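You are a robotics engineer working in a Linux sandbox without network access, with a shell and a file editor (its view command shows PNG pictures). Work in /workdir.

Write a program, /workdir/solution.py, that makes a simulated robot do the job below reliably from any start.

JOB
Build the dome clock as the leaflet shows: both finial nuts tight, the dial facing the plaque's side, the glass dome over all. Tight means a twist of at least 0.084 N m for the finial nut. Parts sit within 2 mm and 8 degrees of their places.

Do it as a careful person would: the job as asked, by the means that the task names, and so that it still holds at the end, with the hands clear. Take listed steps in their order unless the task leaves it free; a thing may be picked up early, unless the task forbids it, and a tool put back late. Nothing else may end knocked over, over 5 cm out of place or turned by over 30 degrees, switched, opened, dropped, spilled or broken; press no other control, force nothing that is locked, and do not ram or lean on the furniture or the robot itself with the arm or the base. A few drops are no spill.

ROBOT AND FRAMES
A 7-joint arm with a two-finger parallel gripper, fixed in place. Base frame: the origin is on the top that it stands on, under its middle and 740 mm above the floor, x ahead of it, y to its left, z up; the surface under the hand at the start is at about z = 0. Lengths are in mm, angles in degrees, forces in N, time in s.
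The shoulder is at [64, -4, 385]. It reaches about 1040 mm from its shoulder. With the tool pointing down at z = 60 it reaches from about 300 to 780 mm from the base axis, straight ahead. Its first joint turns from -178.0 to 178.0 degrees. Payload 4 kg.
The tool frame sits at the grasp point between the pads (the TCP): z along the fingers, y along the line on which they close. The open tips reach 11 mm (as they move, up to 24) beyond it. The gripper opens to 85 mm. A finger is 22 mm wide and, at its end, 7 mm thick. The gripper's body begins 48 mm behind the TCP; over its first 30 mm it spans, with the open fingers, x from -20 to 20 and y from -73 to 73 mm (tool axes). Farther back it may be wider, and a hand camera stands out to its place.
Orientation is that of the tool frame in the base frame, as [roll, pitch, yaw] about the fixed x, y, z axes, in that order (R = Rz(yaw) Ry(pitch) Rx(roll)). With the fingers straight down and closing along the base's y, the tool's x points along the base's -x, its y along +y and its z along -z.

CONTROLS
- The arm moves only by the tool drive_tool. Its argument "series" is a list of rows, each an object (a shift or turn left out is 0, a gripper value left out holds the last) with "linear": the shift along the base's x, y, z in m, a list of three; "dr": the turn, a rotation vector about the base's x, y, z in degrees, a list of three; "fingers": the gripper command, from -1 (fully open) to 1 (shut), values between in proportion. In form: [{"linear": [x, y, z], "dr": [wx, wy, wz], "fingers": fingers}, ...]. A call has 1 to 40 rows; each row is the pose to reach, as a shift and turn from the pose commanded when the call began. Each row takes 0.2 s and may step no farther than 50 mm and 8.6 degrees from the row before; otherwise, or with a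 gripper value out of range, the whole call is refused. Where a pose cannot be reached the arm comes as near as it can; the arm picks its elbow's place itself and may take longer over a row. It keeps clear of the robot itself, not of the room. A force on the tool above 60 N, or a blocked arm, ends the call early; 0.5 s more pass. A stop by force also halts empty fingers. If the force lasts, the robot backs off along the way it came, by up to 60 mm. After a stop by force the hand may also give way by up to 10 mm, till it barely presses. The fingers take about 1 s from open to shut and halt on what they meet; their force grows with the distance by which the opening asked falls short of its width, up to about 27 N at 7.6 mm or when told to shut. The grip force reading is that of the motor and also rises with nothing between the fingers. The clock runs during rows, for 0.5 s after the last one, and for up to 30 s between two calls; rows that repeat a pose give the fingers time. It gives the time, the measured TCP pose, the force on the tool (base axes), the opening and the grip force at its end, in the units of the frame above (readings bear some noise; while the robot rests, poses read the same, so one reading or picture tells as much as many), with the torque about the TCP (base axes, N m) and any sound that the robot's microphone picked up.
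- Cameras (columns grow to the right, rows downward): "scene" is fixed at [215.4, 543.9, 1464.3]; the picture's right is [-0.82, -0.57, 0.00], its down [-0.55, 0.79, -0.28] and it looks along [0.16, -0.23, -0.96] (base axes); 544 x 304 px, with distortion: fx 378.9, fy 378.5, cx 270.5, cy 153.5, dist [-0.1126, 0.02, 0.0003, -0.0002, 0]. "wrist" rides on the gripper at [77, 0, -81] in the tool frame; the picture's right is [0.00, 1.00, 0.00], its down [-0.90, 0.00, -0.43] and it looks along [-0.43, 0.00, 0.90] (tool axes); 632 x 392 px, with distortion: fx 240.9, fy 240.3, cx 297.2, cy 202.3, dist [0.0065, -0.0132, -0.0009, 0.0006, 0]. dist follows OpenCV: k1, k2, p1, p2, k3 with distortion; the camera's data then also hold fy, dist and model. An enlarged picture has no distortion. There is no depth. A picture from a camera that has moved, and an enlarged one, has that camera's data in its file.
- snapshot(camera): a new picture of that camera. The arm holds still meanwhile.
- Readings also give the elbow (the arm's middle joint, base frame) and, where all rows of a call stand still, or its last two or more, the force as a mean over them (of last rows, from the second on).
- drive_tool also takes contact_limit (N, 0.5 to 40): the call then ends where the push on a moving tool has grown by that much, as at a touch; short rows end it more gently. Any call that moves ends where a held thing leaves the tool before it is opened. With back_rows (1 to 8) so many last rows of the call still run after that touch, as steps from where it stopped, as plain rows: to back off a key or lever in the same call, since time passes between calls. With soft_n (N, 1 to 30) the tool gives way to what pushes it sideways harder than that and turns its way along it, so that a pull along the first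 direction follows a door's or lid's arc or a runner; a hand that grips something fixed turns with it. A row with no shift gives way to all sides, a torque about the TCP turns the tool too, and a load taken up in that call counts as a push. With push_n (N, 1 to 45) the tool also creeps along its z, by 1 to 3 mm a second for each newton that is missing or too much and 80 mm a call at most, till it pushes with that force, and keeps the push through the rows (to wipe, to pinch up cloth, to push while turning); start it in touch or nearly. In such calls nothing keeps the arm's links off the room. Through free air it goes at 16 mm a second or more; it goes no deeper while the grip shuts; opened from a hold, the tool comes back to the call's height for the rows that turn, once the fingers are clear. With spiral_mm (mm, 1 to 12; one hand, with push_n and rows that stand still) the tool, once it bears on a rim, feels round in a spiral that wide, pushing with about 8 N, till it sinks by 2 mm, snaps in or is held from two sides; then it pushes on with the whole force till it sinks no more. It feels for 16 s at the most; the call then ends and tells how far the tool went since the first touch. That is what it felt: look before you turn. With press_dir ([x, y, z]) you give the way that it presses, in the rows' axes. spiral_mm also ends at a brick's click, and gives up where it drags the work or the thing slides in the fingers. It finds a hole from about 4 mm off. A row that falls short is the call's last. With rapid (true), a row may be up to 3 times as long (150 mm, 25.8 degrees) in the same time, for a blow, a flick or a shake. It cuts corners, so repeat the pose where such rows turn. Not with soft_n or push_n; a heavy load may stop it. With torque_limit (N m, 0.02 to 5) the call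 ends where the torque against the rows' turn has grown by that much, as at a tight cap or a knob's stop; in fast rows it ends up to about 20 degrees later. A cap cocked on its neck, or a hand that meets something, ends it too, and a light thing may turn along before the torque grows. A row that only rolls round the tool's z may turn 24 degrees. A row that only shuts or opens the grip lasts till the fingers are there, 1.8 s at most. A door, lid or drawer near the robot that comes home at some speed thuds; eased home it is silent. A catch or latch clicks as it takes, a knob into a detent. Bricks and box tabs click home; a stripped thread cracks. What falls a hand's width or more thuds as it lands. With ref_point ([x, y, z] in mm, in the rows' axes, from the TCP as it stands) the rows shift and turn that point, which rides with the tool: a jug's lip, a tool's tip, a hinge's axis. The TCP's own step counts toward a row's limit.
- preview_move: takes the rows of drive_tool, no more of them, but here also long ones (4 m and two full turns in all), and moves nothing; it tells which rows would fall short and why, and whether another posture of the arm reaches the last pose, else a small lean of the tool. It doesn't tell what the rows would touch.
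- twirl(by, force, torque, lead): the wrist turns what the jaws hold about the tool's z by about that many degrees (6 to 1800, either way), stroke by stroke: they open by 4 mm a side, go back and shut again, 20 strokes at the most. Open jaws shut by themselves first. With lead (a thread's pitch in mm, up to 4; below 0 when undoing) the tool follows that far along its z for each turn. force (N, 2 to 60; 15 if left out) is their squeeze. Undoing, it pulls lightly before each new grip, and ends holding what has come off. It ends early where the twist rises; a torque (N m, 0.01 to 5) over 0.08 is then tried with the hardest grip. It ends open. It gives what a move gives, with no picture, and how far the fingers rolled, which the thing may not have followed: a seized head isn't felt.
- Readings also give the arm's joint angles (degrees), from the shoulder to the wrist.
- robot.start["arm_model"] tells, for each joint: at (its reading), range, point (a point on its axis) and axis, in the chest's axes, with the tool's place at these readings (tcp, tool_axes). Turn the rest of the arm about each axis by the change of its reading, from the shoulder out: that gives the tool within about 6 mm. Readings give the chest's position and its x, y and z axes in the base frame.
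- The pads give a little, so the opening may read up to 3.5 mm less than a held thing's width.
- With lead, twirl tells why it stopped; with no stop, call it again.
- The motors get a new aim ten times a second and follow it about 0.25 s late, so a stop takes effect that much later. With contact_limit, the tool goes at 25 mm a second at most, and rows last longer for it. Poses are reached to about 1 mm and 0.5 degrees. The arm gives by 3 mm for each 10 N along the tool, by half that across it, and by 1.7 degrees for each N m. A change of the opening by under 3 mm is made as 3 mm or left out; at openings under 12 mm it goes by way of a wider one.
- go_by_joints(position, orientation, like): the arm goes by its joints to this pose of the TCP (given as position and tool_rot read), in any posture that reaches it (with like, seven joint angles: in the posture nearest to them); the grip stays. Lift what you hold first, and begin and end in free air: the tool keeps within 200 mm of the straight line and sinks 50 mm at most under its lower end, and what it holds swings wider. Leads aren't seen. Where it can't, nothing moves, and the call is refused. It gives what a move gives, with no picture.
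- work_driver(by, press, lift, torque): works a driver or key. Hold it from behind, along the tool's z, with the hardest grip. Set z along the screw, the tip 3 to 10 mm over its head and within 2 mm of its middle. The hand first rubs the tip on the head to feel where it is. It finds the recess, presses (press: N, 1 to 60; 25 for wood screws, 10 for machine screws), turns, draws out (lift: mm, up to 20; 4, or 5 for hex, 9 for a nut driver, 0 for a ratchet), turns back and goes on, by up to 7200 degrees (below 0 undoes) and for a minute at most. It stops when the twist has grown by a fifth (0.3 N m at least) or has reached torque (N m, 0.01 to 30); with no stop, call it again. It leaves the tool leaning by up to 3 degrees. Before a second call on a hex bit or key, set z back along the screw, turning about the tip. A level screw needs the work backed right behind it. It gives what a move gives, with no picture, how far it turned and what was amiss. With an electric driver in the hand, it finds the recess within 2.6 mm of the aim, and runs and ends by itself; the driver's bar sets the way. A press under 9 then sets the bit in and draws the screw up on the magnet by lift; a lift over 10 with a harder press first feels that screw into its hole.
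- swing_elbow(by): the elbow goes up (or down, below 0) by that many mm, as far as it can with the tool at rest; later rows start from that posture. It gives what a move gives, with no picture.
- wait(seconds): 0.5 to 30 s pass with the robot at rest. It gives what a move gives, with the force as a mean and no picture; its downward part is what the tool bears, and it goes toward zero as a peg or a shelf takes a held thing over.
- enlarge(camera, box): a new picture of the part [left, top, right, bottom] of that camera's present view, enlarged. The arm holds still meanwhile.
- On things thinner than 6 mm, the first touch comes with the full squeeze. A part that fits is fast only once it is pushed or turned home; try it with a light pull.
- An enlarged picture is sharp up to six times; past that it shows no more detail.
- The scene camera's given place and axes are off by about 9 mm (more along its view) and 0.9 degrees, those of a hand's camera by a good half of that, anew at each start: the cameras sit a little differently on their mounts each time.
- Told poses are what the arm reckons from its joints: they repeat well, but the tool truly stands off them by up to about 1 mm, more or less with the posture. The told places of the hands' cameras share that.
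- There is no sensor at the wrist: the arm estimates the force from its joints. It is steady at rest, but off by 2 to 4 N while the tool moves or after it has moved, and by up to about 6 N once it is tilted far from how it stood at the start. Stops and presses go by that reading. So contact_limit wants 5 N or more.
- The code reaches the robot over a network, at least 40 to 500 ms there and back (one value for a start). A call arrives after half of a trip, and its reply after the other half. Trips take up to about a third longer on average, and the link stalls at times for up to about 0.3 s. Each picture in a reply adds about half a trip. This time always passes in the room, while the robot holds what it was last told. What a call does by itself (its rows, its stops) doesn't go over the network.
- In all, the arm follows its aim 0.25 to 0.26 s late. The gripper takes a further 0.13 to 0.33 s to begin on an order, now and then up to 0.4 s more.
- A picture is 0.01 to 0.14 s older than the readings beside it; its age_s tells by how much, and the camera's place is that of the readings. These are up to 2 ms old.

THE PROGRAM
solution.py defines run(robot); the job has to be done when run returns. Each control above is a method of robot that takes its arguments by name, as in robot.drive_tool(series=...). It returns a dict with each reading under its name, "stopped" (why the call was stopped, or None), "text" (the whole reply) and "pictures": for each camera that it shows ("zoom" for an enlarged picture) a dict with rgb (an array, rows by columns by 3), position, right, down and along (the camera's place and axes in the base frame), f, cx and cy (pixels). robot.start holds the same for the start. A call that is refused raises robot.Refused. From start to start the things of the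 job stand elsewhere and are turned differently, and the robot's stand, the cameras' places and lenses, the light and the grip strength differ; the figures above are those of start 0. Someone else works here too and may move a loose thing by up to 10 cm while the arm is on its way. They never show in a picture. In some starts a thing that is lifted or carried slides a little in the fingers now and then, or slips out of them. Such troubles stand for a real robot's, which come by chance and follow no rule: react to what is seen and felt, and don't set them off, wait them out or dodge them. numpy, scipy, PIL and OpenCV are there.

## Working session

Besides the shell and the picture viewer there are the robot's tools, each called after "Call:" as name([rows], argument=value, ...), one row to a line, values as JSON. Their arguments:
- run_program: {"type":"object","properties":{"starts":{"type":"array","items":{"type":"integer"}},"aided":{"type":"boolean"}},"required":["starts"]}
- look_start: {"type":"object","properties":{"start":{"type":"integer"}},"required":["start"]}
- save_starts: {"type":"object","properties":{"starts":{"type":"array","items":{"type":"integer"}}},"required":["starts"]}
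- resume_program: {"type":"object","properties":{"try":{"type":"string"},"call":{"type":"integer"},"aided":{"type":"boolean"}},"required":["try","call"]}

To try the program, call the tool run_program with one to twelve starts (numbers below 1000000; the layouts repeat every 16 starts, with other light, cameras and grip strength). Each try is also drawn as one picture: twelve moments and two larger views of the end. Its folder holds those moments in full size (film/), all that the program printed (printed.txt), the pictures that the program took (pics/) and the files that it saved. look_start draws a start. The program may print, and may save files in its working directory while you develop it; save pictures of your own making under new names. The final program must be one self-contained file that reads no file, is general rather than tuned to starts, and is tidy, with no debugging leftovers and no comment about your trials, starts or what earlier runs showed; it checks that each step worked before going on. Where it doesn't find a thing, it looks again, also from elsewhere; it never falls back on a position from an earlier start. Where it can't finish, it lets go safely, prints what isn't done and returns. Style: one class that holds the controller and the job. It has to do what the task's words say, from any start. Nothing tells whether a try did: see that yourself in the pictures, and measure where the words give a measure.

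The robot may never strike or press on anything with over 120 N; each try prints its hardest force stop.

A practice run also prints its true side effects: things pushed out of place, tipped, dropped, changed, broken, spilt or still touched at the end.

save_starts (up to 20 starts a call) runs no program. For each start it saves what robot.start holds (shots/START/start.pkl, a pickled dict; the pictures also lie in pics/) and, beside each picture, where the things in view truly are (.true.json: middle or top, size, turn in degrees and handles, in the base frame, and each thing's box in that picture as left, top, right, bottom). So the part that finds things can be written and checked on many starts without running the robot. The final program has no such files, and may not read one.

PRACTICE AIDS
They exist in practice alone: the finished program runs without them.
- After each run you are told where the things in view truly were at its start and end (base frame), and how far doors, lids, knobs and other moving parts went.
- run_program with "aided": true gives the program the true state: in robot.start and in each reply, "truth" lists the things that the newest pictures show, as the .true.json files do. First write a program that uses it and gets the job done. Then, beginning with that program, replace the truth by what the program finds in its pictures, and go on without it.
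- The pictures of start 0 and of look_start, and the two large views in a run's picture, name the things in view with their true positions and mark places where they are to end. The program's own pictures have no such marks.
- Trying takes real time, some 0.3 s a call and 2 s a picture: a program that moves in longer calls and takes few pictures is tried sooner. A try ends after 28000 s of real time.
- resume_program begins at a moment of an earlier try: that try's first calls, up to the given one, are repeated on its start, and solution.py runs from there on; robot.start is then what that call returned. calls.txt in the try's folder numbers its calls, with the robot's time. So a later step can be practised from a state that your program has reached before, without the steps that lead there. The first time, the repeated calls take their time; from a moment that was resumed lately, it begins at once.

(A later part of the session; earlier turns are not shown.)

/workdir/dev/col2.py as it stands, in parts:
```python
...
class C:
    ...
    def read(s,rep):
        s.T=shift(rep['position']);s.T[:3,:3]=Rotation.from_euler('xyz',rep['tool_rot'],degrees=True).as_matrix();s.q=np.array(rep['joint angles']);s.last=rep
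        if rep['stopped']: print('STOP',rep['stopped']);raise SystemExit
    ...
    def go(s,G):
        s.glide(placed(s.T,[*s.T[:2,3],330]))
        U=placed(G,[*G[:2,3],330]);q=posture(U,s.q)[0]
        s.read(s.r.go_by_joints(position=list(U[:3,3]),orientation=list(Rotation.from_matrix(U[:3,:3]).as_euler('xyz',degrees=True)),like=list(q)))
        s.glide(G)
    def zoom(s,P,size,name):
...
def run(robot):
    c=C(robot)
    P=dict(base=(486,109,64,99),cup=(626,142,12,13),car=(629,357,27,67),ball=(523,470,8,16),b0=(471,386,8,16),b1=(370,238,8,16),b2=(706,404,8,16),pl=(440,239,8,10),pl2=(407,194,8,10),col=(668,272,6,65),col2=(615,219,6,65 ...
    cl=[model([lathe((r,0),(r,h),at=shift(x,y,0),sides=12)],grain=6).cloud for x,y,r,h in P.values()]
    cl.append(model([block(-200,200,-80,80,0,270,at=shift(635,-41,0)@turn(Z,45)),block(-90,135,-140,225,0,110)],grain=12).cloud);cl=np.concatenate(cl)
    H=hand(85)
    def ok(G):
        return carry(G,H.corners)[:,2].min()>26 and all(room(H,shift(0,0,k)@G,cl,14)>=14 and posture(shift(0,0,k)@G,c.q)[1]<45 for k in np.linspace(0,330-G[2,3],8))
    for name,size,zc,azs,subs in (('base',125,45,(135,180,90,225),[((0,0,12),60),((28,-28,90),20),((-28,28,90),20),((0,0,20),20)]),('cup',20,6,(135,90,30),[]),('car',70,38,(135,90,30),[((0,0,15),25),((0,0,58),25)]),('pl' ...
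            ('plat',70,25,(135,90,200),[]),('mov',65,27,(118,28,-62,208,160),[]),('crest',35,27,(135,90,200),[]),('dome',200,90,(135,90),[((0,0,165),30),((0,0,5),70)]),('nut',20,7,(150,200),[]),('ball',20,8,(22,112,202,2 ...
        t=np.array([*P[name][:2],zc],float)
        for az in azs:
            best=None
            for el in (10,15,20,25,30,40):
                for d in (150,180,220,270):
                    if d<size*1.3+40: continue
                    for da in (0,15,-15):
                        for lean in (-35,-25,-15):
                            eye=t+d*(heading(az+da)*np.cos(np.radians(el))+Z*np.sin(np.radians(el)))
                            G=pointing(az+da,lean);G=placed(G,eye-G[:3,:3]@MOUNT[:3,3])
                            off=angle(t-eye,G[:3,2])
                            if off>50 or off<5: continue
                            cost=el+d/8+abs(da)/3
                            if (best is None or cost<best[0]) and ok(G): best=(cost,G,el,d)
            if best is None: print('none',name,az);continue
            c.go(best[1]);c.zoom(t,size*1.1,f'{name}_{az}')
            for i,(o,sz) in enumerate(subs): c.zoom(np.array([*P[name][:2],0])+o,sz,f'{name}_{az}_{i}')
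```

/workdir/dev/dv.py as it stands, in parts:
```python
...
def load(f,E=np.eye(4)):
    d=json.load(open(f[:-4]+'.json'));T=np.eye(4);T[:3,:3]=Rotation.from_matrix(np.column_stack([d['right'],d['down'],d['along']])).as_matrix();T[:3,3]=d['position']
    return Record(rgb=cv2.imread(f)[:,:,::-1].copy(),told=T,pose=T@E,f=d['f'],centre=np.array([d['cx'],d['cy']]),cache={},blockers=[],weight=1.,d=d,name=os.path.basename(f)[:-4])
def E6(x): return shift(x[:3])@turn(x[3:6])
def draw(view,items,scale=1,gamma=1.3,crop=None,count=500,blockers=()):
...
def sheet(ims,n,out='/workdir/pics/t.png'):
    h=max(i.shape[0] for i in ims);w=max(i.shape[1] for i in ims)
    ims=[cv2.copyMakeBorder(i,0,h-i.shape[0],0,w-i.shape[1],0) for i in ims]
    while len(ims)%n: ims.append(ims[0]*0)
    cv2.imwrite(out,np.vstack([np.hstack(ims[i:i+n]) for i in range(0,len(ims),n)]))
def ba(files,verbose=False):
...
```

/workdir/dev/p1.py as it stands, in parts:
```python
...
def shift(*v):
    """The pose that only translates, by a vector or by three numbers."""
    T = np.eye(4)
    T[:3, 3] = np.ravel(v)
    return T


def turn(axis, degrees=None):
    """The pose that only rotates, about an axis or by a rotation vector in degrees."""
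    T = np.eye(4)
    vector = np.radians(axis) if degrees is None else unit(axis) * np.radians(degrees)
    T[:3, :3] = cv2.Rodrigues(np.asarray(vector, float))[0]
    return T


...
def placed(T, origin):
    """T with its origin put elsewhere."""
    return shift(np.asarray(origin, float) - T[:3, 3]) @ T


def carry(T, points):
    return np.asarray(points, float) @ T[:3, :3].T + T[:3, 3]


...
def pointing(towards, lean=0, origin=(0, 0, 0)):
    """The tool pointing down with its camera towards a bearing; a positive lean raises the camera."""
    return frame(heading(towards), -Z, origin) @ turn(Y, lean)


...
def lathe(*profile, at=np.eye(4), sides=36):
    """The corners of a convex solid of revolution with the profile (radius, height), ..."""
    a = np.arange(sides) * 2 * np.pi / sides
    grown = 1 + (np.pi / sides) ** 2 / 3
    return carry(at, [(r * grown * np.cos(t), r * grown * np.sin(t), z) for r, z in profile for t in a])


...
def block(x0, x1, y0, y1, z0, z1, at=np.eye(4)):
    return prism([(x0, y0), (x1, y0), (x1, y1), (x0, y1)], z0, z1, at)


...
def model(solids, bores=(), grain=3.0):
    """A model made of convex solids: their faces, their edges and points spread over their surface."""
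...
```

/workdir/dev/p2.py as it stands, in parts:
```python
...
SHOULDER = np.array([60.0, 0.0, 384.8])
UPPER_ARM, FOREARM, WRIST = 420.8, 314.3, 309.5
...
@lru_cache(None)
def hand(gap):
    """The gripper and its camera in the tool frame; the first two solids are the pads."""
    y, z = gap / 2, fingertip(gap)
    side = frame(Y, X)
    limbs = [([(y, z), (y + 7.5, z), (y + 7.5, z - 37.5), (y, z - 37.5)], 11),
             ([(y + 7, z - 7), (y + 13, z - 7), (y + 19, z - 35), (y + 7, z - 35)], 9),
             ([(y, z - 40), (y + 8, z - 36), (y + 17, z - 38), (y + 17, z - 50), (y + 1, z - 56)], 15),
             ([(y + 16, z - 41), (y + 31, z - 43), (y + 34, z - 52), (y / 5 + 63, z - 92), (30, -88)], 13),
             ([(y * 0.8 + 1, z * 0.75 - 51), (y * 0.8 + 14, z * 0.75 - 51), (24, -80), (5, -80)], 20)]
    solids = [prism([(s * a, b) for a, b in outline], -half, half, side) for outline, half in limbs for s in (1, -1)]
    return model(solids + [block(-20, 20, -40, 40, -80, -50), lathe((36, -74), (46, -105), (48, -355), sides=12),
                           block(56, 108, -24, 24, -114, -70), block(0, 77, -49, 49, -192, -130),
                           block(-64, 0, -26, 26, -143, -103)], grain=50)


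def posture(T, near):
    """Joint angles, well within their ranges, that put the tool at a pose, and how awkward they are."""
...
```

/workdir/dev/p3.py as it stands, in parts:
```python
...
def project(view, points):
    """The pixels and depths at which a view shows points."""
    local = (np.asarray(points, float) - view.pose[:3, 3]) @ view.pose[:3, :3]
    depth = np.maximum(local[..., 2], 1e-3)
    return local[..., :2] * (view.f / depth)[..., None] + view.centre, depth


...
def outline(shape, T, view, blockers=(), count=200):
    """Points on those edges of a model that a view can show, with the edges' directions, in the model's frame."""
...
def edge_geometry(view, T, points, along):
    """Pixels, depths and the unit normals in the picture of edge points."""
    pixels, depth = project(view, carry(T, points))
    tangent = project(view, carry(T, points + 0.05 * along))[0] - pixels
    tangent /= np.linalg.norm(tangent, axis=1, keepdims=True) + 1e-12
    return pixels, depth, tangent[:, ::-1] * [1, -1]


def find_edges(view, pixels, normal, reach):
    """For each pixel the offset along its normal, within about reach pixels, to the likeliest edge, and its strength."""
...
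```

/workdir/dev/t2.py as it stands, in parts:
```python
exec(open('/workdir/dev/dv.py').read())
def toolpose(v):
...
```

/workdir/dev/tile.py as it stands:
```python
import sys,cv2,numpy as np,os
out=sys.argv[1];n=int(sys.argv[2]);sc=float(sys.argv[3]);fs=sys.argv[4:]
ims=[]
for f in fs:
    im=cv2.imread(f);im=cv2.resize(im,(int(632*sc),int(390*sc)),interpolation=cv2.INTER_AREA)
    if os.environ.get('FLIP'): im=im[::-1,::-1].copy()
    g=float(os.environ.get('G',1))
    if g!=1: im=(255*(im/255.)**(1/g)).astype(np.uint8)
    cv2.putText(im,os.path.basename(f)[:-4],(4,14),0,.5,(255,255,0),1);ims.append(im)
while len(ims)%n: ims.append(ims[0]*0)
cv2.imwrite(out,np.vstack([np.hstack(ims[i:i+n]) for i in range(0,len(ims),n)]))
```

```bash
cd /workdir && ls runs/010_start0/*.png | xargs -n1 basename | tr '\n' ' '; tail -5 runs/010_start0/calls.txt | cut -c1-400; cd runs/010_start0; G=1.4 python3 ../../dev/tile.py ../../pics/t.png 3 1 base_135.png base_135_0.png base_135_1.png base_135_3.png cup_135.png car_135.png car_135_0.png car_135_1.png pl_135.png col_135.png plat_135.png mov_118.png
```

```text
base_135.png base_135_0.png base_135_1.png base_135_2.png base_135_3.png base_180.png base_180_0.png base_180_1.png base_180_2.png base_180_3.png base_225.png base_225_0.png base_225_1.png base_225_2.png base_225_3.png base_90.png base_90_0.png base_90_1.png base_90_2.png base_90_3.png car_135.png car_135_0.png car_135_1.png col_135.png cup_135.png cup_90.png film.png mov_-62.png mov_118.png mov_208.png mov_28.png pl_135.png pl_200.png plat_135.png plat_90.png 79 154.7 s drive_tool
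80 165.7 s go_by_joints
81 168.7 s drive_tool
82 168.8 s enlarge
83 172.0 s drive_tool
```

View /workdir/pics/t.png

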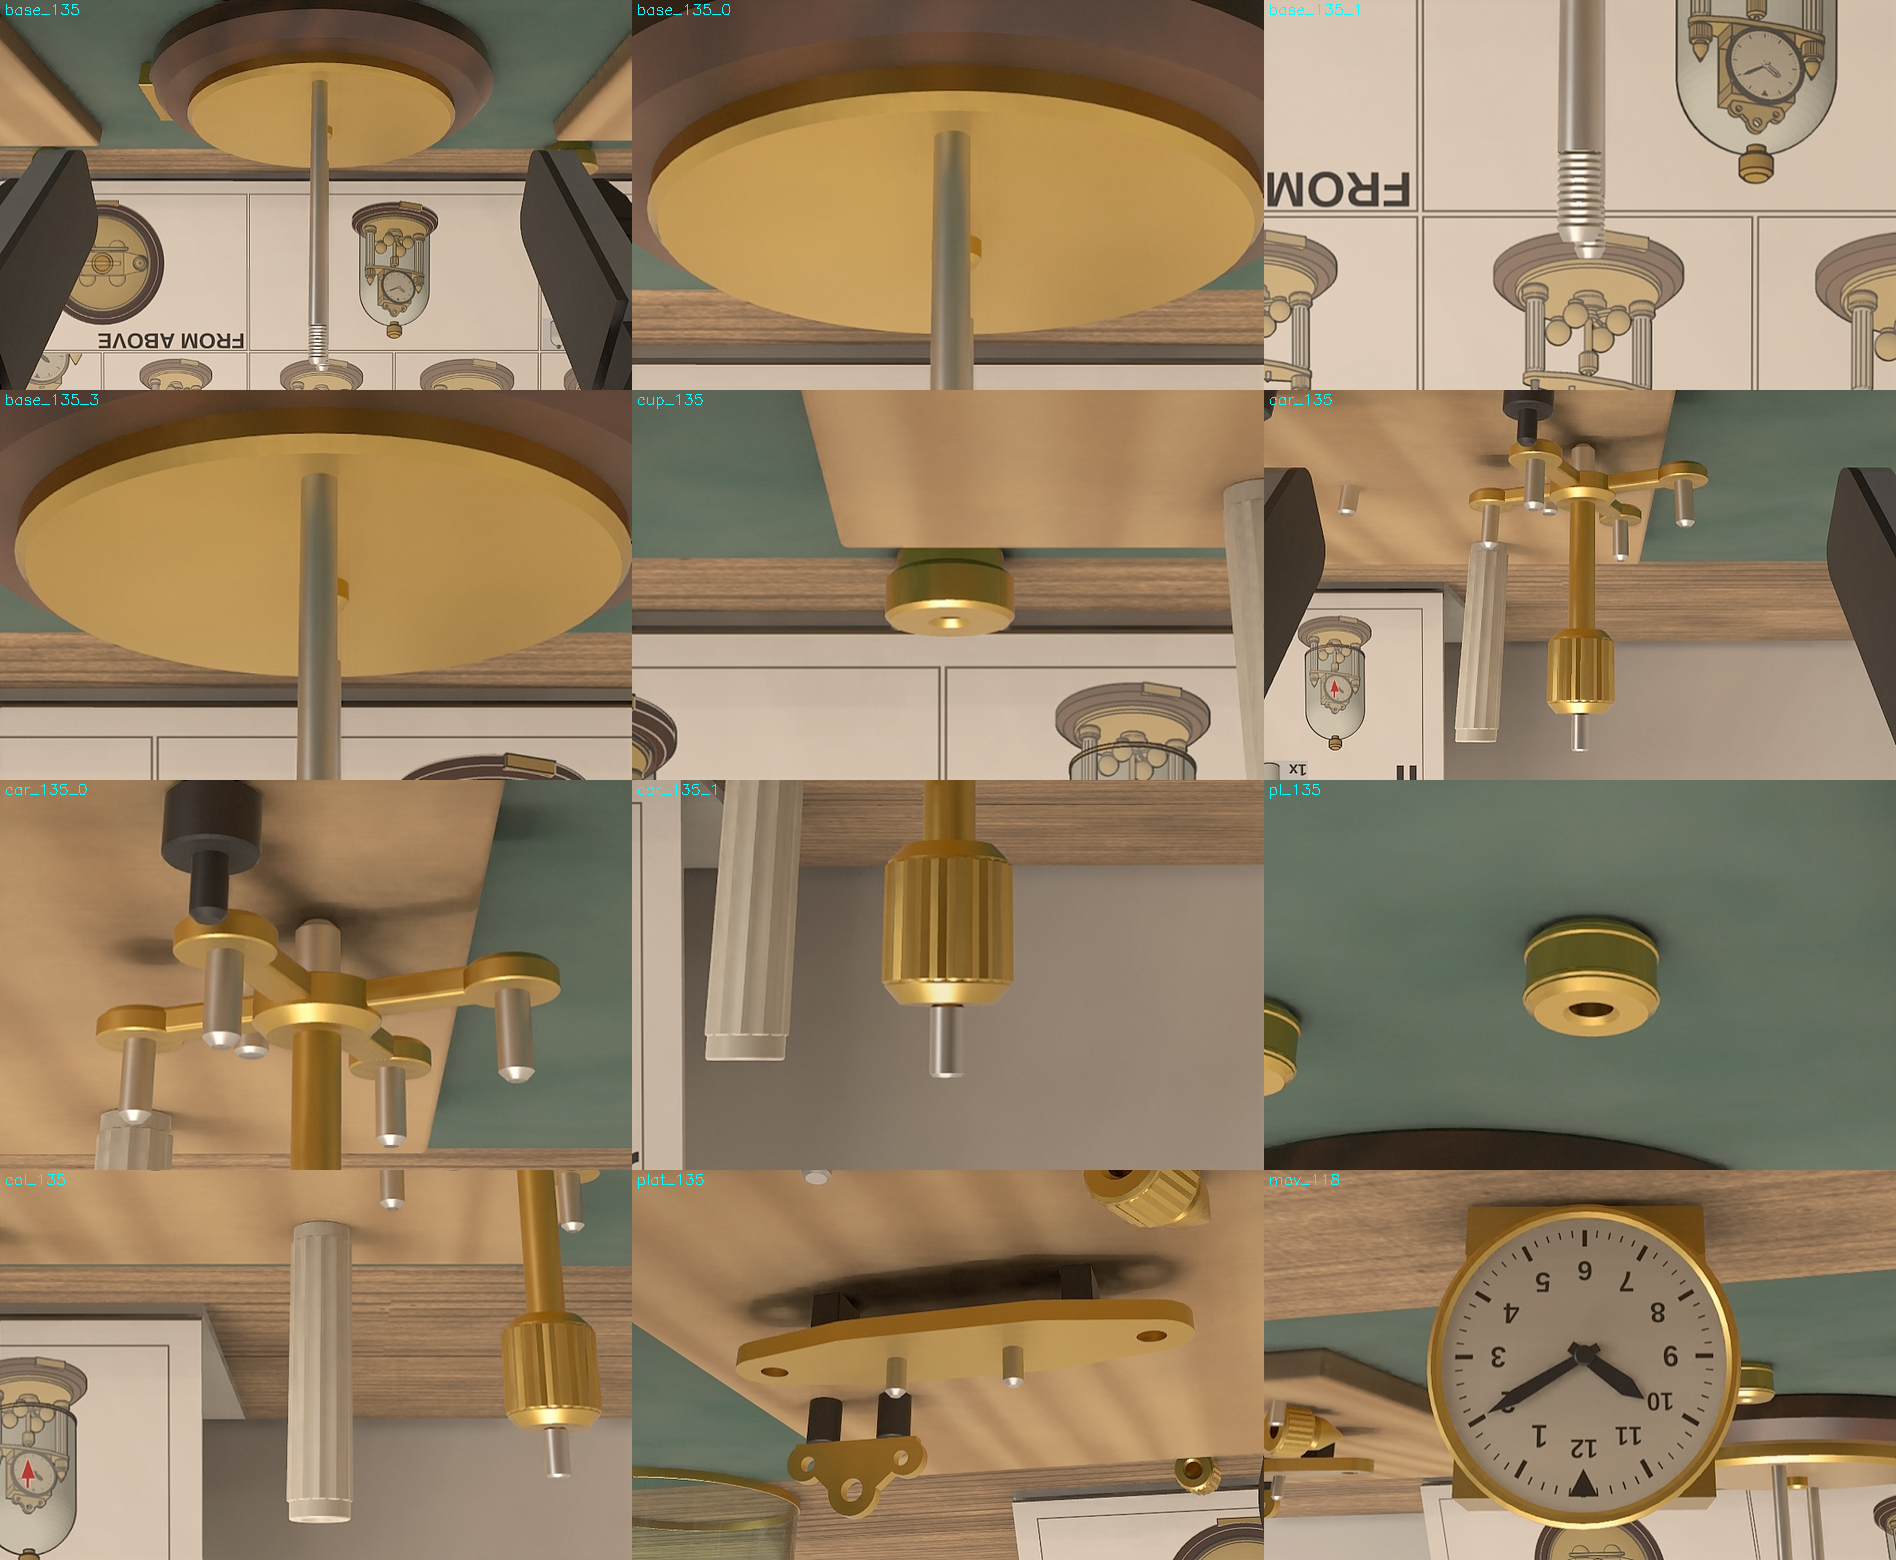

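```bash
cd /workdir && cat >> dev/p2.py <<'E'


def limbs(q):
    """The elbow's and the wrist's places and the tool's pose at some joint angles."""
    elbow = shift(SHOULDER) @ turn(Z, q[0]) @ turn(Y, q[1]) @ turn(Z, -q[2]) @ shift(Z * UPPER_ARM)
    wrist = elbow @ turn(Y, q[3]) @ turn(Z, -q[4]) @ shift(Z * FOREARM)
    return elbow[:3, 3], wrist[:3, 3], wrist @ turn(Y, q[5]) @ turn(Z, 180 - q[6]) @ shift(Z * WRIST)
E
sed -i 's/    limbs = \[(\[(y, z)/    links = [([(y, z)/; s/for outline, half in limbs/for outline, half in links/' dev/p2.py
python3 - <<'E'
s=open('/workdir/dev/col2.py').read()
s=s.replace("""        s.read(s.r.go_by_joints(position=list(U[:3,3]),orientation=list(Rotation.from_matrix(U[:3,:3]).as_euler('xyz',degrees=True)),like=list(q)))
""","""        q0=s.q.copy();n=int(abs(q-q0).max()/70)+1
        for i in range(1,n+1):
            k=q0+(q-q0)*i/n;V=limbs(k)[2] if i<n else U
            s.read(s.r.go_by_joints(position=list(V[:3,3]),orientation=list(Rotation.from_matrix(V[:3,:3]).as_euler('xyz',degrees=True)),like=list(k)))
""")
s=s.replace("        t=np.array([*P[name][:2],zc],float)\n","        t=np.array([*P[name][:2],zc],float)\n        if name in ('base','cup','car','pl','col','plat','mov'): continue\n")
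s=s.replace("nut2=(265,112,25,25)","nut2=(298,112,14,25)").replace("('nut',20,7,(150,200),[]),","('nut',20,7,(150,200),[]),('nut2',20,16,(73,120,163),[]),")
open('/workdir/dev/col2.py','w').write(s)
E
cat dev/p1.py dev/p2.py dev/p3.py dev/col2.py > solution.py; python3 -c "
import solution as s,numpy as np
T=s.pointing(30,20,(500,100,50));q=s.posture(T,np.zeros(7))[0];print(q,abs(s.limbs(q)[2]-T).max())"
```

```text
[  7.6962472   50.2479517    0.         124.64574599  29.27521322
 -15.39320285  -7.31092529] 1.1368683772161603e-13
```

Call:
run_program(starts=[0])

```text
start 0: the program ran to its end; ended at 146 s after 57 calls; force stops 0; side effects: none; picture: runs/011_start0/film.png
truly, at the start (base frame, mm): dome clock base middle [486.0, 109.0, 50.0], turned -45.0 degrees; guard cup middle [626.0, 142.0, 7.0], turned 10.0 degrees; pendulum carrier middle [629.0, 357.0, 38.0], turned 113.0 degrees; pendulum ball middle [706.0, 404.0, 8.0], turned -39.0 degrees; pendulum ball middle [370.0, 238.0, 8.0], turned 60.0 degrees; pendulum ball middle [523.0, 470.0, 8.0], turned 22.0 degrees; pendulum ball middle [471.0, 386.0, 8.0], turned 162.0 degrees; column plinth middle [440.0, 239.0, 5.0], turned 80.0 degrees; fluted column middle [668.0, 272.0, 37.0], turned -135.0 degrees; column plinth middle [407.0, 194.0, 5.0], turned 137.0 degrees; fluted column middle [615.0, 219.0, 37.0], turned -135.0 degrees; clock platform middle [295.0, 51.0, 25.0], turned -135.0 degrees; dome clock movement middle [300.0, 298.0, 27.0], turned -152.0 degrees; dial crest middle [307.0, -22.0, 27.0], turned -135.0 degrees; glass dome middle [304.0, -209.0, 89.0], turned -170.0 degrees; finial nut middle [453.0, -45.0, 7.0], turned -30.0 degrees
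truly, at the end (base frame, mm): dome clock base middle [486.0, 109.0, 50.0], turned -45.0 degrees; guard cup middle [626.0, 142.0, 7.0], turned 10.0 degrees; pendulum carrier middle [629.0, 357.0, 38.0], turned 113.0 degrees; pendulum ball middle [706.0, 404.0, 8.0], turned -39.0 degrees; pendulum ball middle [370.0, 238.0, 8.0], turned 60.0 degrees; pendulum ball middle [523.0, 470.0, 8.0], turned 22.0 degrees; pendulum ball middle [471.0, 386.0, 8.0], turned 162.0 degrees; column plinth middle [440.0, 239.0, 5.0], turned 80.0 degrees; fluted column middle [668.0, 272.0, 37.0], turned -135.0 degrees; fluted column middle [615.0, 219.0, 37.0], turned -135.0 degrees; clock platform middle [295.0, 51.0, 25.0], turned -135.0 degrees; dome clock movement middle [300.0, 298.0, 27.0], turned -152.0 degrees; dial crest middle [307.0, -22.0, 27.0], turned -135.0 degrees; glass dome middle [304.0, -209.0, 89.0], turned -170.0 degrees; finial nut middle [453.0, -45.0, 7.0], turned -30.0 degrees; finial nut middle [298.0, 112.0, 16.0], turned -17.0 degrees
none crest 200
none dome 135
none dome 90
none ball 22
```

```bash
cd /workdir/runs/011_start0; ls *.png | tr '\n' ' '; FLIP=1 G=1.4 python3 ../../dev/tile.py ../../pics/t.png 3 .9 crest_135.png nut_150.png nut2_73.png nut2_120.png ball_112.png b0_100.png ../010_start0/{mov_-62,mov_208,mov_28,base_225,base_225_3,base_180_0}.png
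```

```text
b0_100.png ball_112.png ball_202.png ball_292.png crest_135.png crest_90.png film.png nut2_120.png nut2_163.png nut2_73.png nut_150.png nut_200.png 
```

View /workdir/pics/t.png

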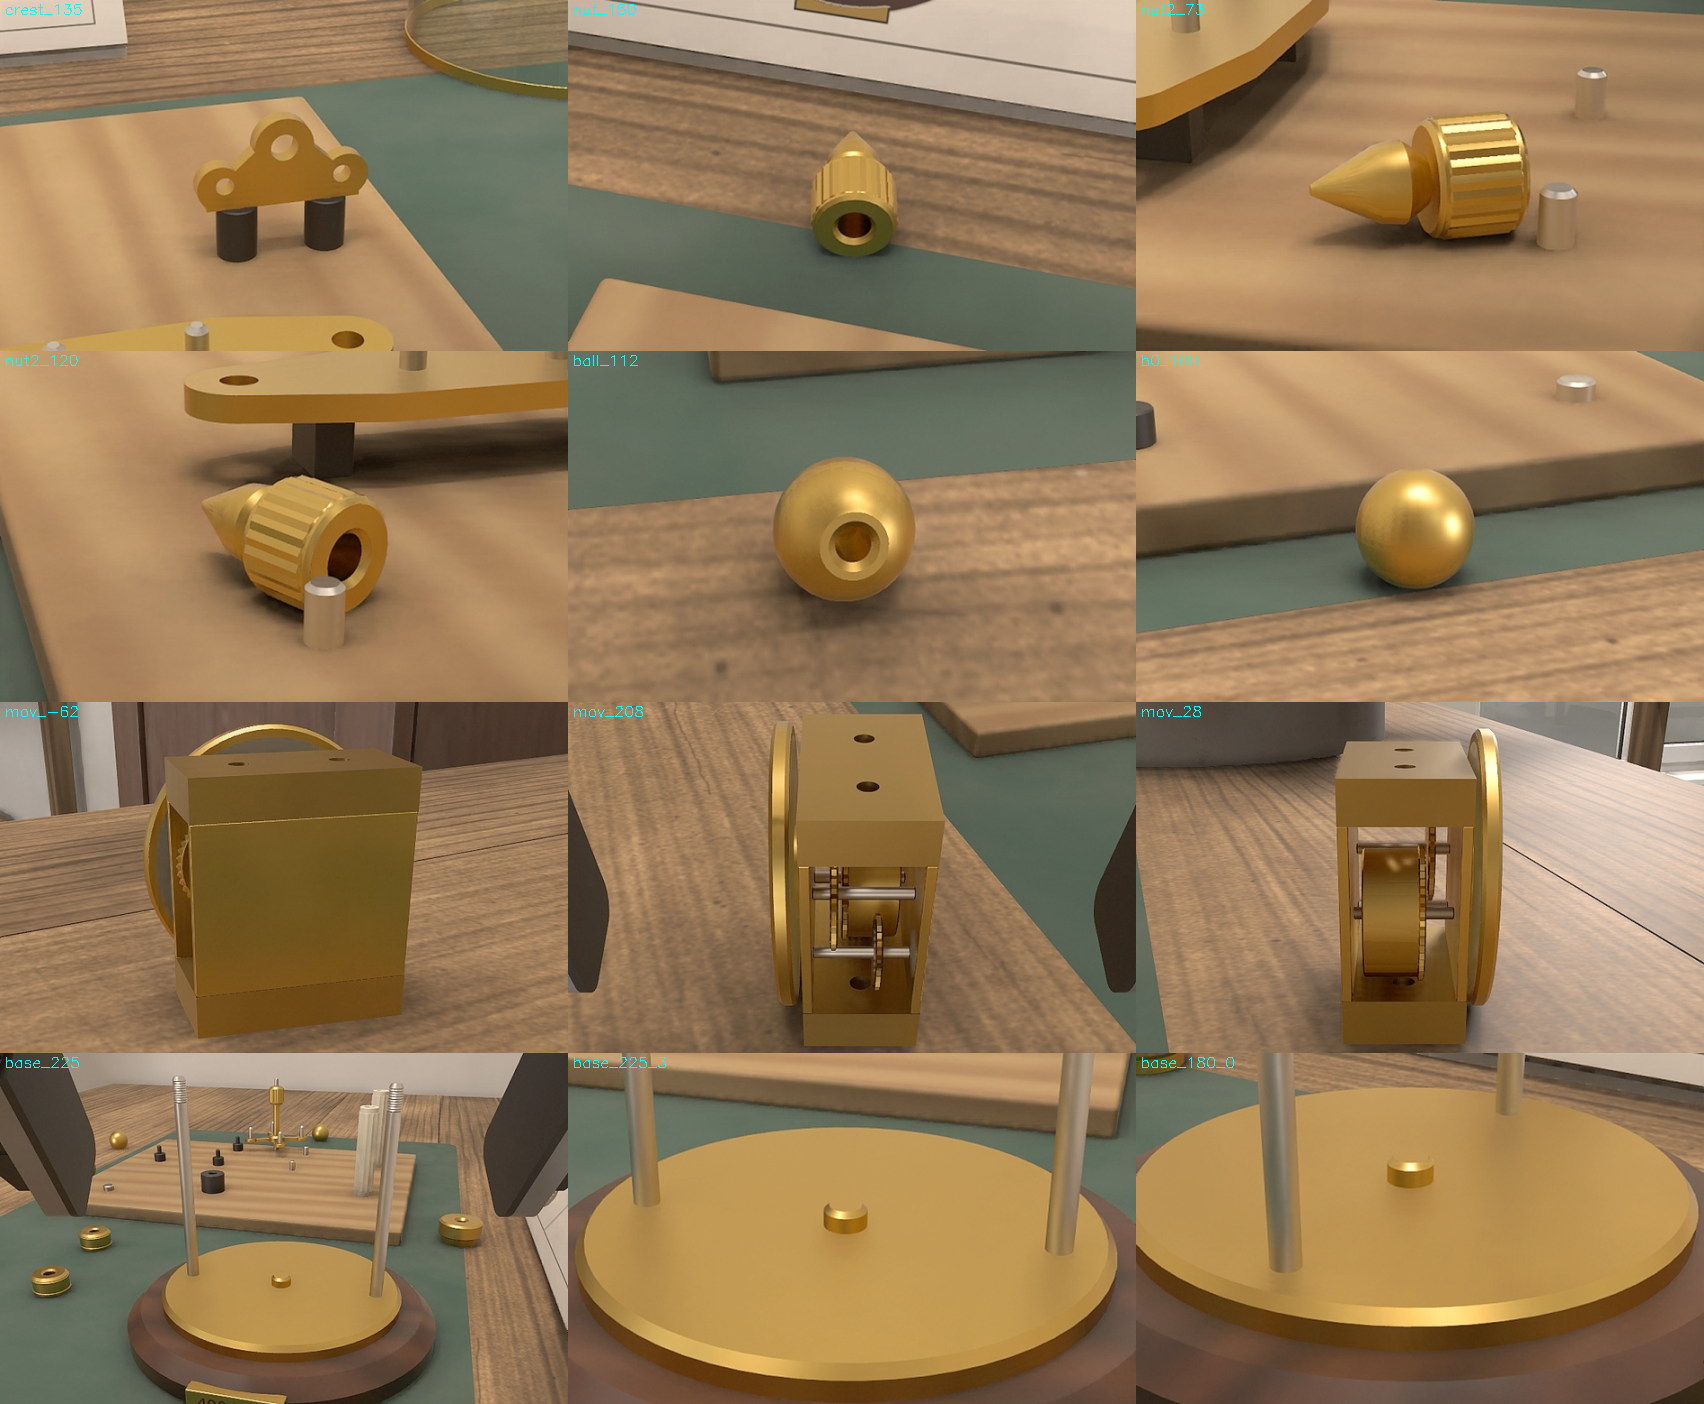

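```bash
cd /workdir && cat > dev/dims.py <<'E'
exec(open('/workdir/dev/dv.py').read())
from scipy.spatial import cKDTree
E0=E6(json.load(open('/workdir/runs/009_start0/ba.json')))
def toolpose(v):
    T=shift(v.d['tp']);T[:3,:3]=Rotation.from_euler('xyz',v.d['tr'],degrees=True).as_matrix();return T
def V(*pats):
    out=[]
    for p in pats:
        for f in sorted(glob.glob('/workdir/runs/'+p+'.png')):
            v=load(f,E0);v.blockers=[(hand(85),toolpose(v),1.)];out.append(v)
    return out
def allpts(b): return np.concatenate(list(b[0])+[r[0] for h in b[1] for r in h])
def dims(build,p0,T,views,reaches=(1.5,1,1,.7,.5,.4,.3,.2,.2),sig=1.5,free=(2,2,.3,.1,.1,5),count=400):
    names=list(p0);x0=np.array([p0[k] for k in names],float);x=x0.copy();B=lambda x:build(Record(**dict(zip(names,x))))
    keys=[tuple(np.round(v.d['tp'])) for v in views];ks=sorted(set(keys));off=np.zeros((len(ks),6));g=np.zeros(6);T0=T.copy()
    def pose(g,o): return shift(T0[:3,3]+g[:3]+o[:3])@turn(g[3:]+o[3:])@placed(T0,[0,0,0])
    for reach in reaches:
        b=B(x);m=model(*b,grain=50);P=allpts(b);tree=cKDTree(P);ia=tree.query(m.a)[1];ib=tree.query(m.b)[1]
        dP=np.array([(allpts(B(x+.01*e))-P)/.01 for e in np.eye(len(x))]);F=[]
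        for v,k in zip(views,keys):
            k=ks.index(k);Tv=pose(g,off[k]);pts,al,sp=outline(m,Tv,v,(),count)
            if len(pts)<6: continue
            s=m.b-m.a;t=np.clip(((pts[:,None]-m.a)*s).sum(2)/(s*s).sum(1),0,1);e=np.linalg.norm(m.a+t[...,None]*s-pts[:,None],axis=2).argmin(1);t=t[np.arange(len(e)),e][:,None]
            J=dP[:,ia[e]]*(1-t)+dP[:,ib[e]]*t
            px,dep,n=edge_geometry(v,Tv,pts,al);o,st=find_edges(v,px,n,max(1,reach*v.f/dep.mean()))
            F.append((v,k,pts,J,px+n*o[:,None],n,st,dep))
        xc=x.copy()
        def res(z):
            g,off,xx=z[:6],z[6:6+6*len(ks)].reshape(-1,6),z[6+6*len(ks):];r=[]
            for v,k,pts,J,tg,n,st,dep in F:
                e=((project(v,carry(pose(g,off[k]),pts+np.tensordot(xx-xc,J,1)))[0]-tg)*n).sum(1)*dep/v.f/(reach*.6)
                r.append(np.sign(e)*np.sqrt(np.log1p(e*e)*st)*reach*3)
            return np.concatenate(r+[g/free*3,(off/[.4,.4,.4,.08,.08,.08]).ravel()*1.5,(xx-x0)/sig])
        r=least_squares(res,np.r_[g,off.ravel(),x],max_nfev=6);z=r.x;g,off,x=z[:6],z[6:6+6*len(ks)].reshape(-1,6),z[6+6*len(ks):]
    print({k:round(float(a),2) for k,a in zip(names,x)},'\n pose',pose(g,0*g)[:3,3],g[3:],'off',abs(off).max(0))
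    m=model(*B(x),grain=50)
    return [draw(v,[(m,pose(g,off[ks.index(k)]))],1,1.4,count=count)[::-1,::-1] for v,k in zip(views,keys)]
def at(x,y,z,yaw=0): return shift(x,y,z)@turn(Z,yaw)
DOWN=turn(X,180)
E
cat > dev/t4.py <<'E'
exec(open('/workdir/dev/dims.py').read())
def base(p):
    return [lathe((p.r0,0),(p.r0,p.z0),(p.r1,p.z1),(p.r2,p.z2),sides=72),lathe((p.rp,p.z2),(p.rp,p.zb),(p.rb,p.zp),sides=72),lathe((p.rc,p.zp),(p.rc,p.zc1),(p.rc2,p.zc))]+[lathe((p.rr,p.zp),(p.rr,p.zr1),(p.rr2,p.zr),at=shift(s*p.d,0,0)) for s in (1,-1)]+[block(-p.px,p.px,-p.py,-60,p.pz0,p.pz1)],[]
ims=dims(base,dict(r0=64,z0=7,r1=59,z1=12.5,r2=53,z2=14,rp=48,zb=17.8,rb=46.8,zp=19,rc=3.75,zc1=22.2,rc2=3,zc=23,rr=2.5,zr1=97.8,rr2=1.4,zr=99,d=40,px=16,py=66,pz0=2,pz1=11),at(486.5,109.5,0,-45),V('010_start0/base_*','006_start0/base_*'),reaches=(2,2,1.5,1,1,.7,.5,.4,.3,.2,.2),count=700)
sheet([ims[i] for i in (0,1,5,6,7,10,11,12,15,16,20,21)],3)
E
time python3 dev/t4.py
```

```text
{'r0': 64.0, 'z0': 7.0, 'r1': 59.0, 'z1': 12.5, 'r2': 53.0, 'z2': 14.0, 'rp': 48.0, 'zb': 17.8, 'rb': 46.8, 'zp': 19.0, 'rc': 3.75, 'zc1': 22.2, 'rc2': 3.0, 'zc': 23.0, 'rr': 2.5, 'zr1': 97.8, 'rr2': 1.4, 'zr': 99.0, 'd': 40.0, 'px': 16.0, 'py': 66.0, 'pz0': 2.0, 'pz1': 11.0} 
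 pose [486.5 109.5   0. ] [0. 0. 0.] off [0. 0. 0. 0. 0. 0.]
real	0m1.880s
user	0m1.837s
sys	0m0.194s
```

View /workdir/pics/t.png

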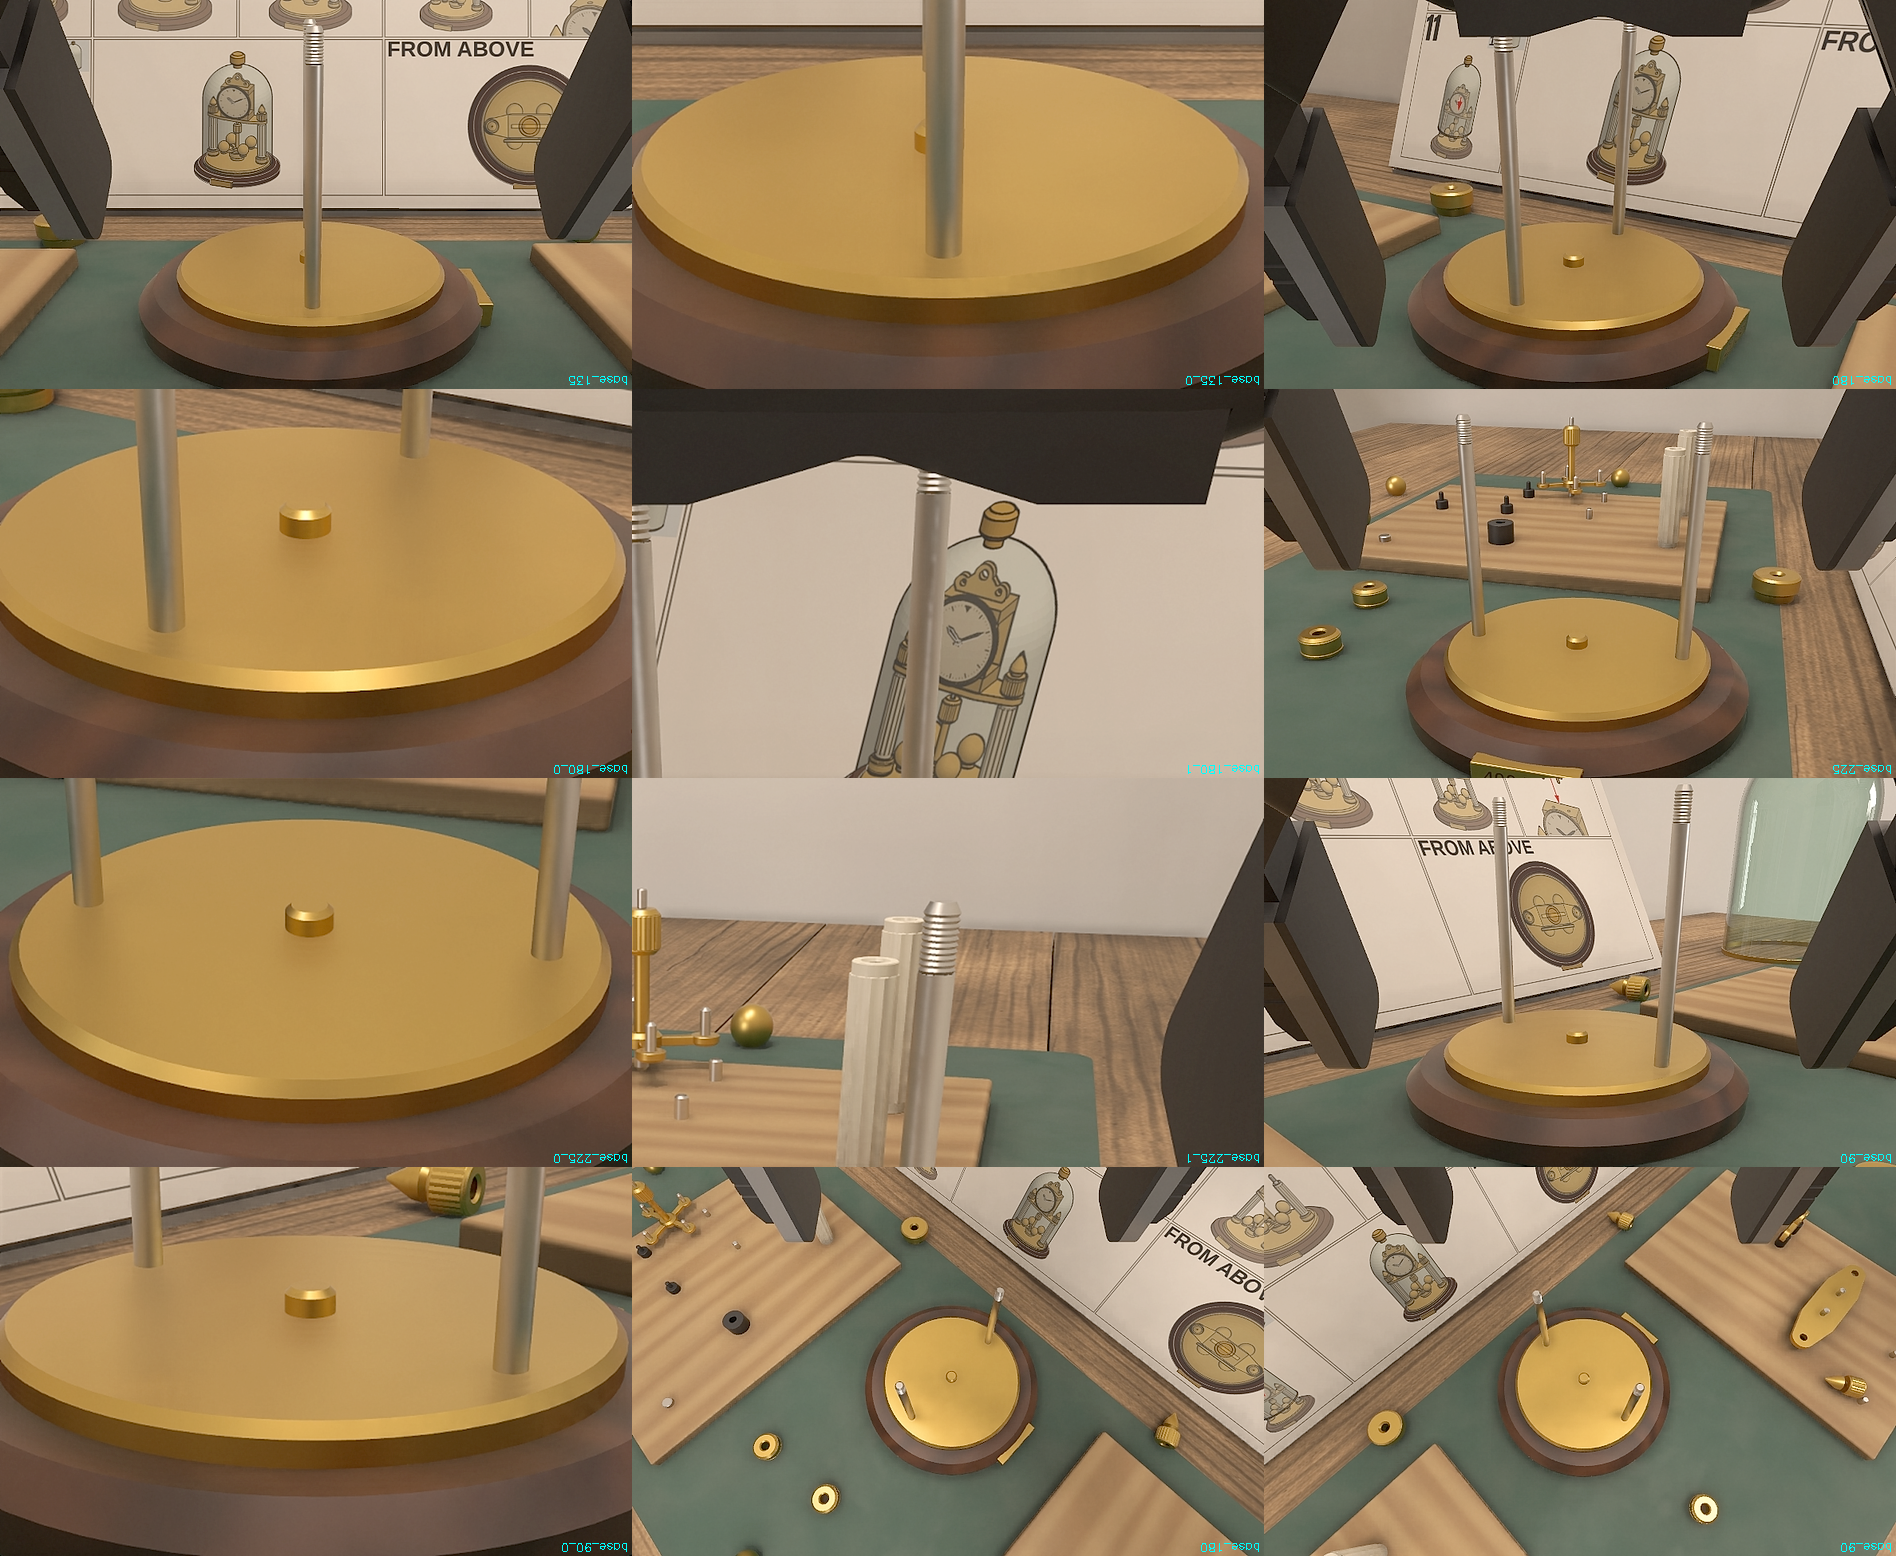

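```bash
cd /workdir && python3 - <<'E'
s=open('/workdir/dev/p2.py').read()
s=s.replace('''def hand(gap):
    """The gripper and its camera in the tool frame; the first two solids are the pads."""''','''def hand(gap, whole=True):
    """The gripper in the tool frame, whole or only as far as its own camera sees it."""''')
s=s.replace('''    return model(solids + [block(-20, 20, -40, 40, -80, -50), lathe((36, -74), (46, -105), (48, -355), sides=12),
                           block(56, 108, -24, 24, -114, -70), block(0, 77, -49, 49, -192, -130),
                           block(-64, 0, -26, 26, -143, -103)], grain=50)''','''    solids.append(block(-20, 20, -40, 40, -80, -50))
    if whole:
        solids += [lathe((36, -74), (46, -105), (48, -355), sides=12), block(56, 108, -24, 24, -114, -70),
                   block(0, 77, -49, 49, -192, -130), block(-64, 0, -26, 26, -143, -103)]
    return model(solids, grain=50)''')
open('/workdir/dev/p2.py','w').write(s)
E
sed -i 's/hand(85),toolpose/hand(85,False),toolpose/' dev/dims.py; time python3 dev/t4.py
```

```text
{'r0': 64.05, 'z0': 7.07, 'r1': 58.15, 'z1': 13.34, 'r2': 53.0, 'z2': 14.0, 'rp': 49.3, 'zb': 17.16, 'rb': 47.77, 'zp': 19.43, 'rc': 4.04, 'zc1': 22.36, 'rc2': 2.74, 'zc': 23.33, 'rr': 2.49, 'zr1': 97.14, 'rr2': 1.74, 'zr': 98.57, 'd': 39.11, 'px': 17.16, 'py': 65.71, 'pz0': 0.69, 'pz1': 8.96} 
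 pose [486.43 109.67   0.22] [-0.01  0.01  0.35] off [0.35 0.3  0.61 0.04 0.06 0.03]
real	0m18.593s
user	0m24.579s
sys	0m0.568s
```

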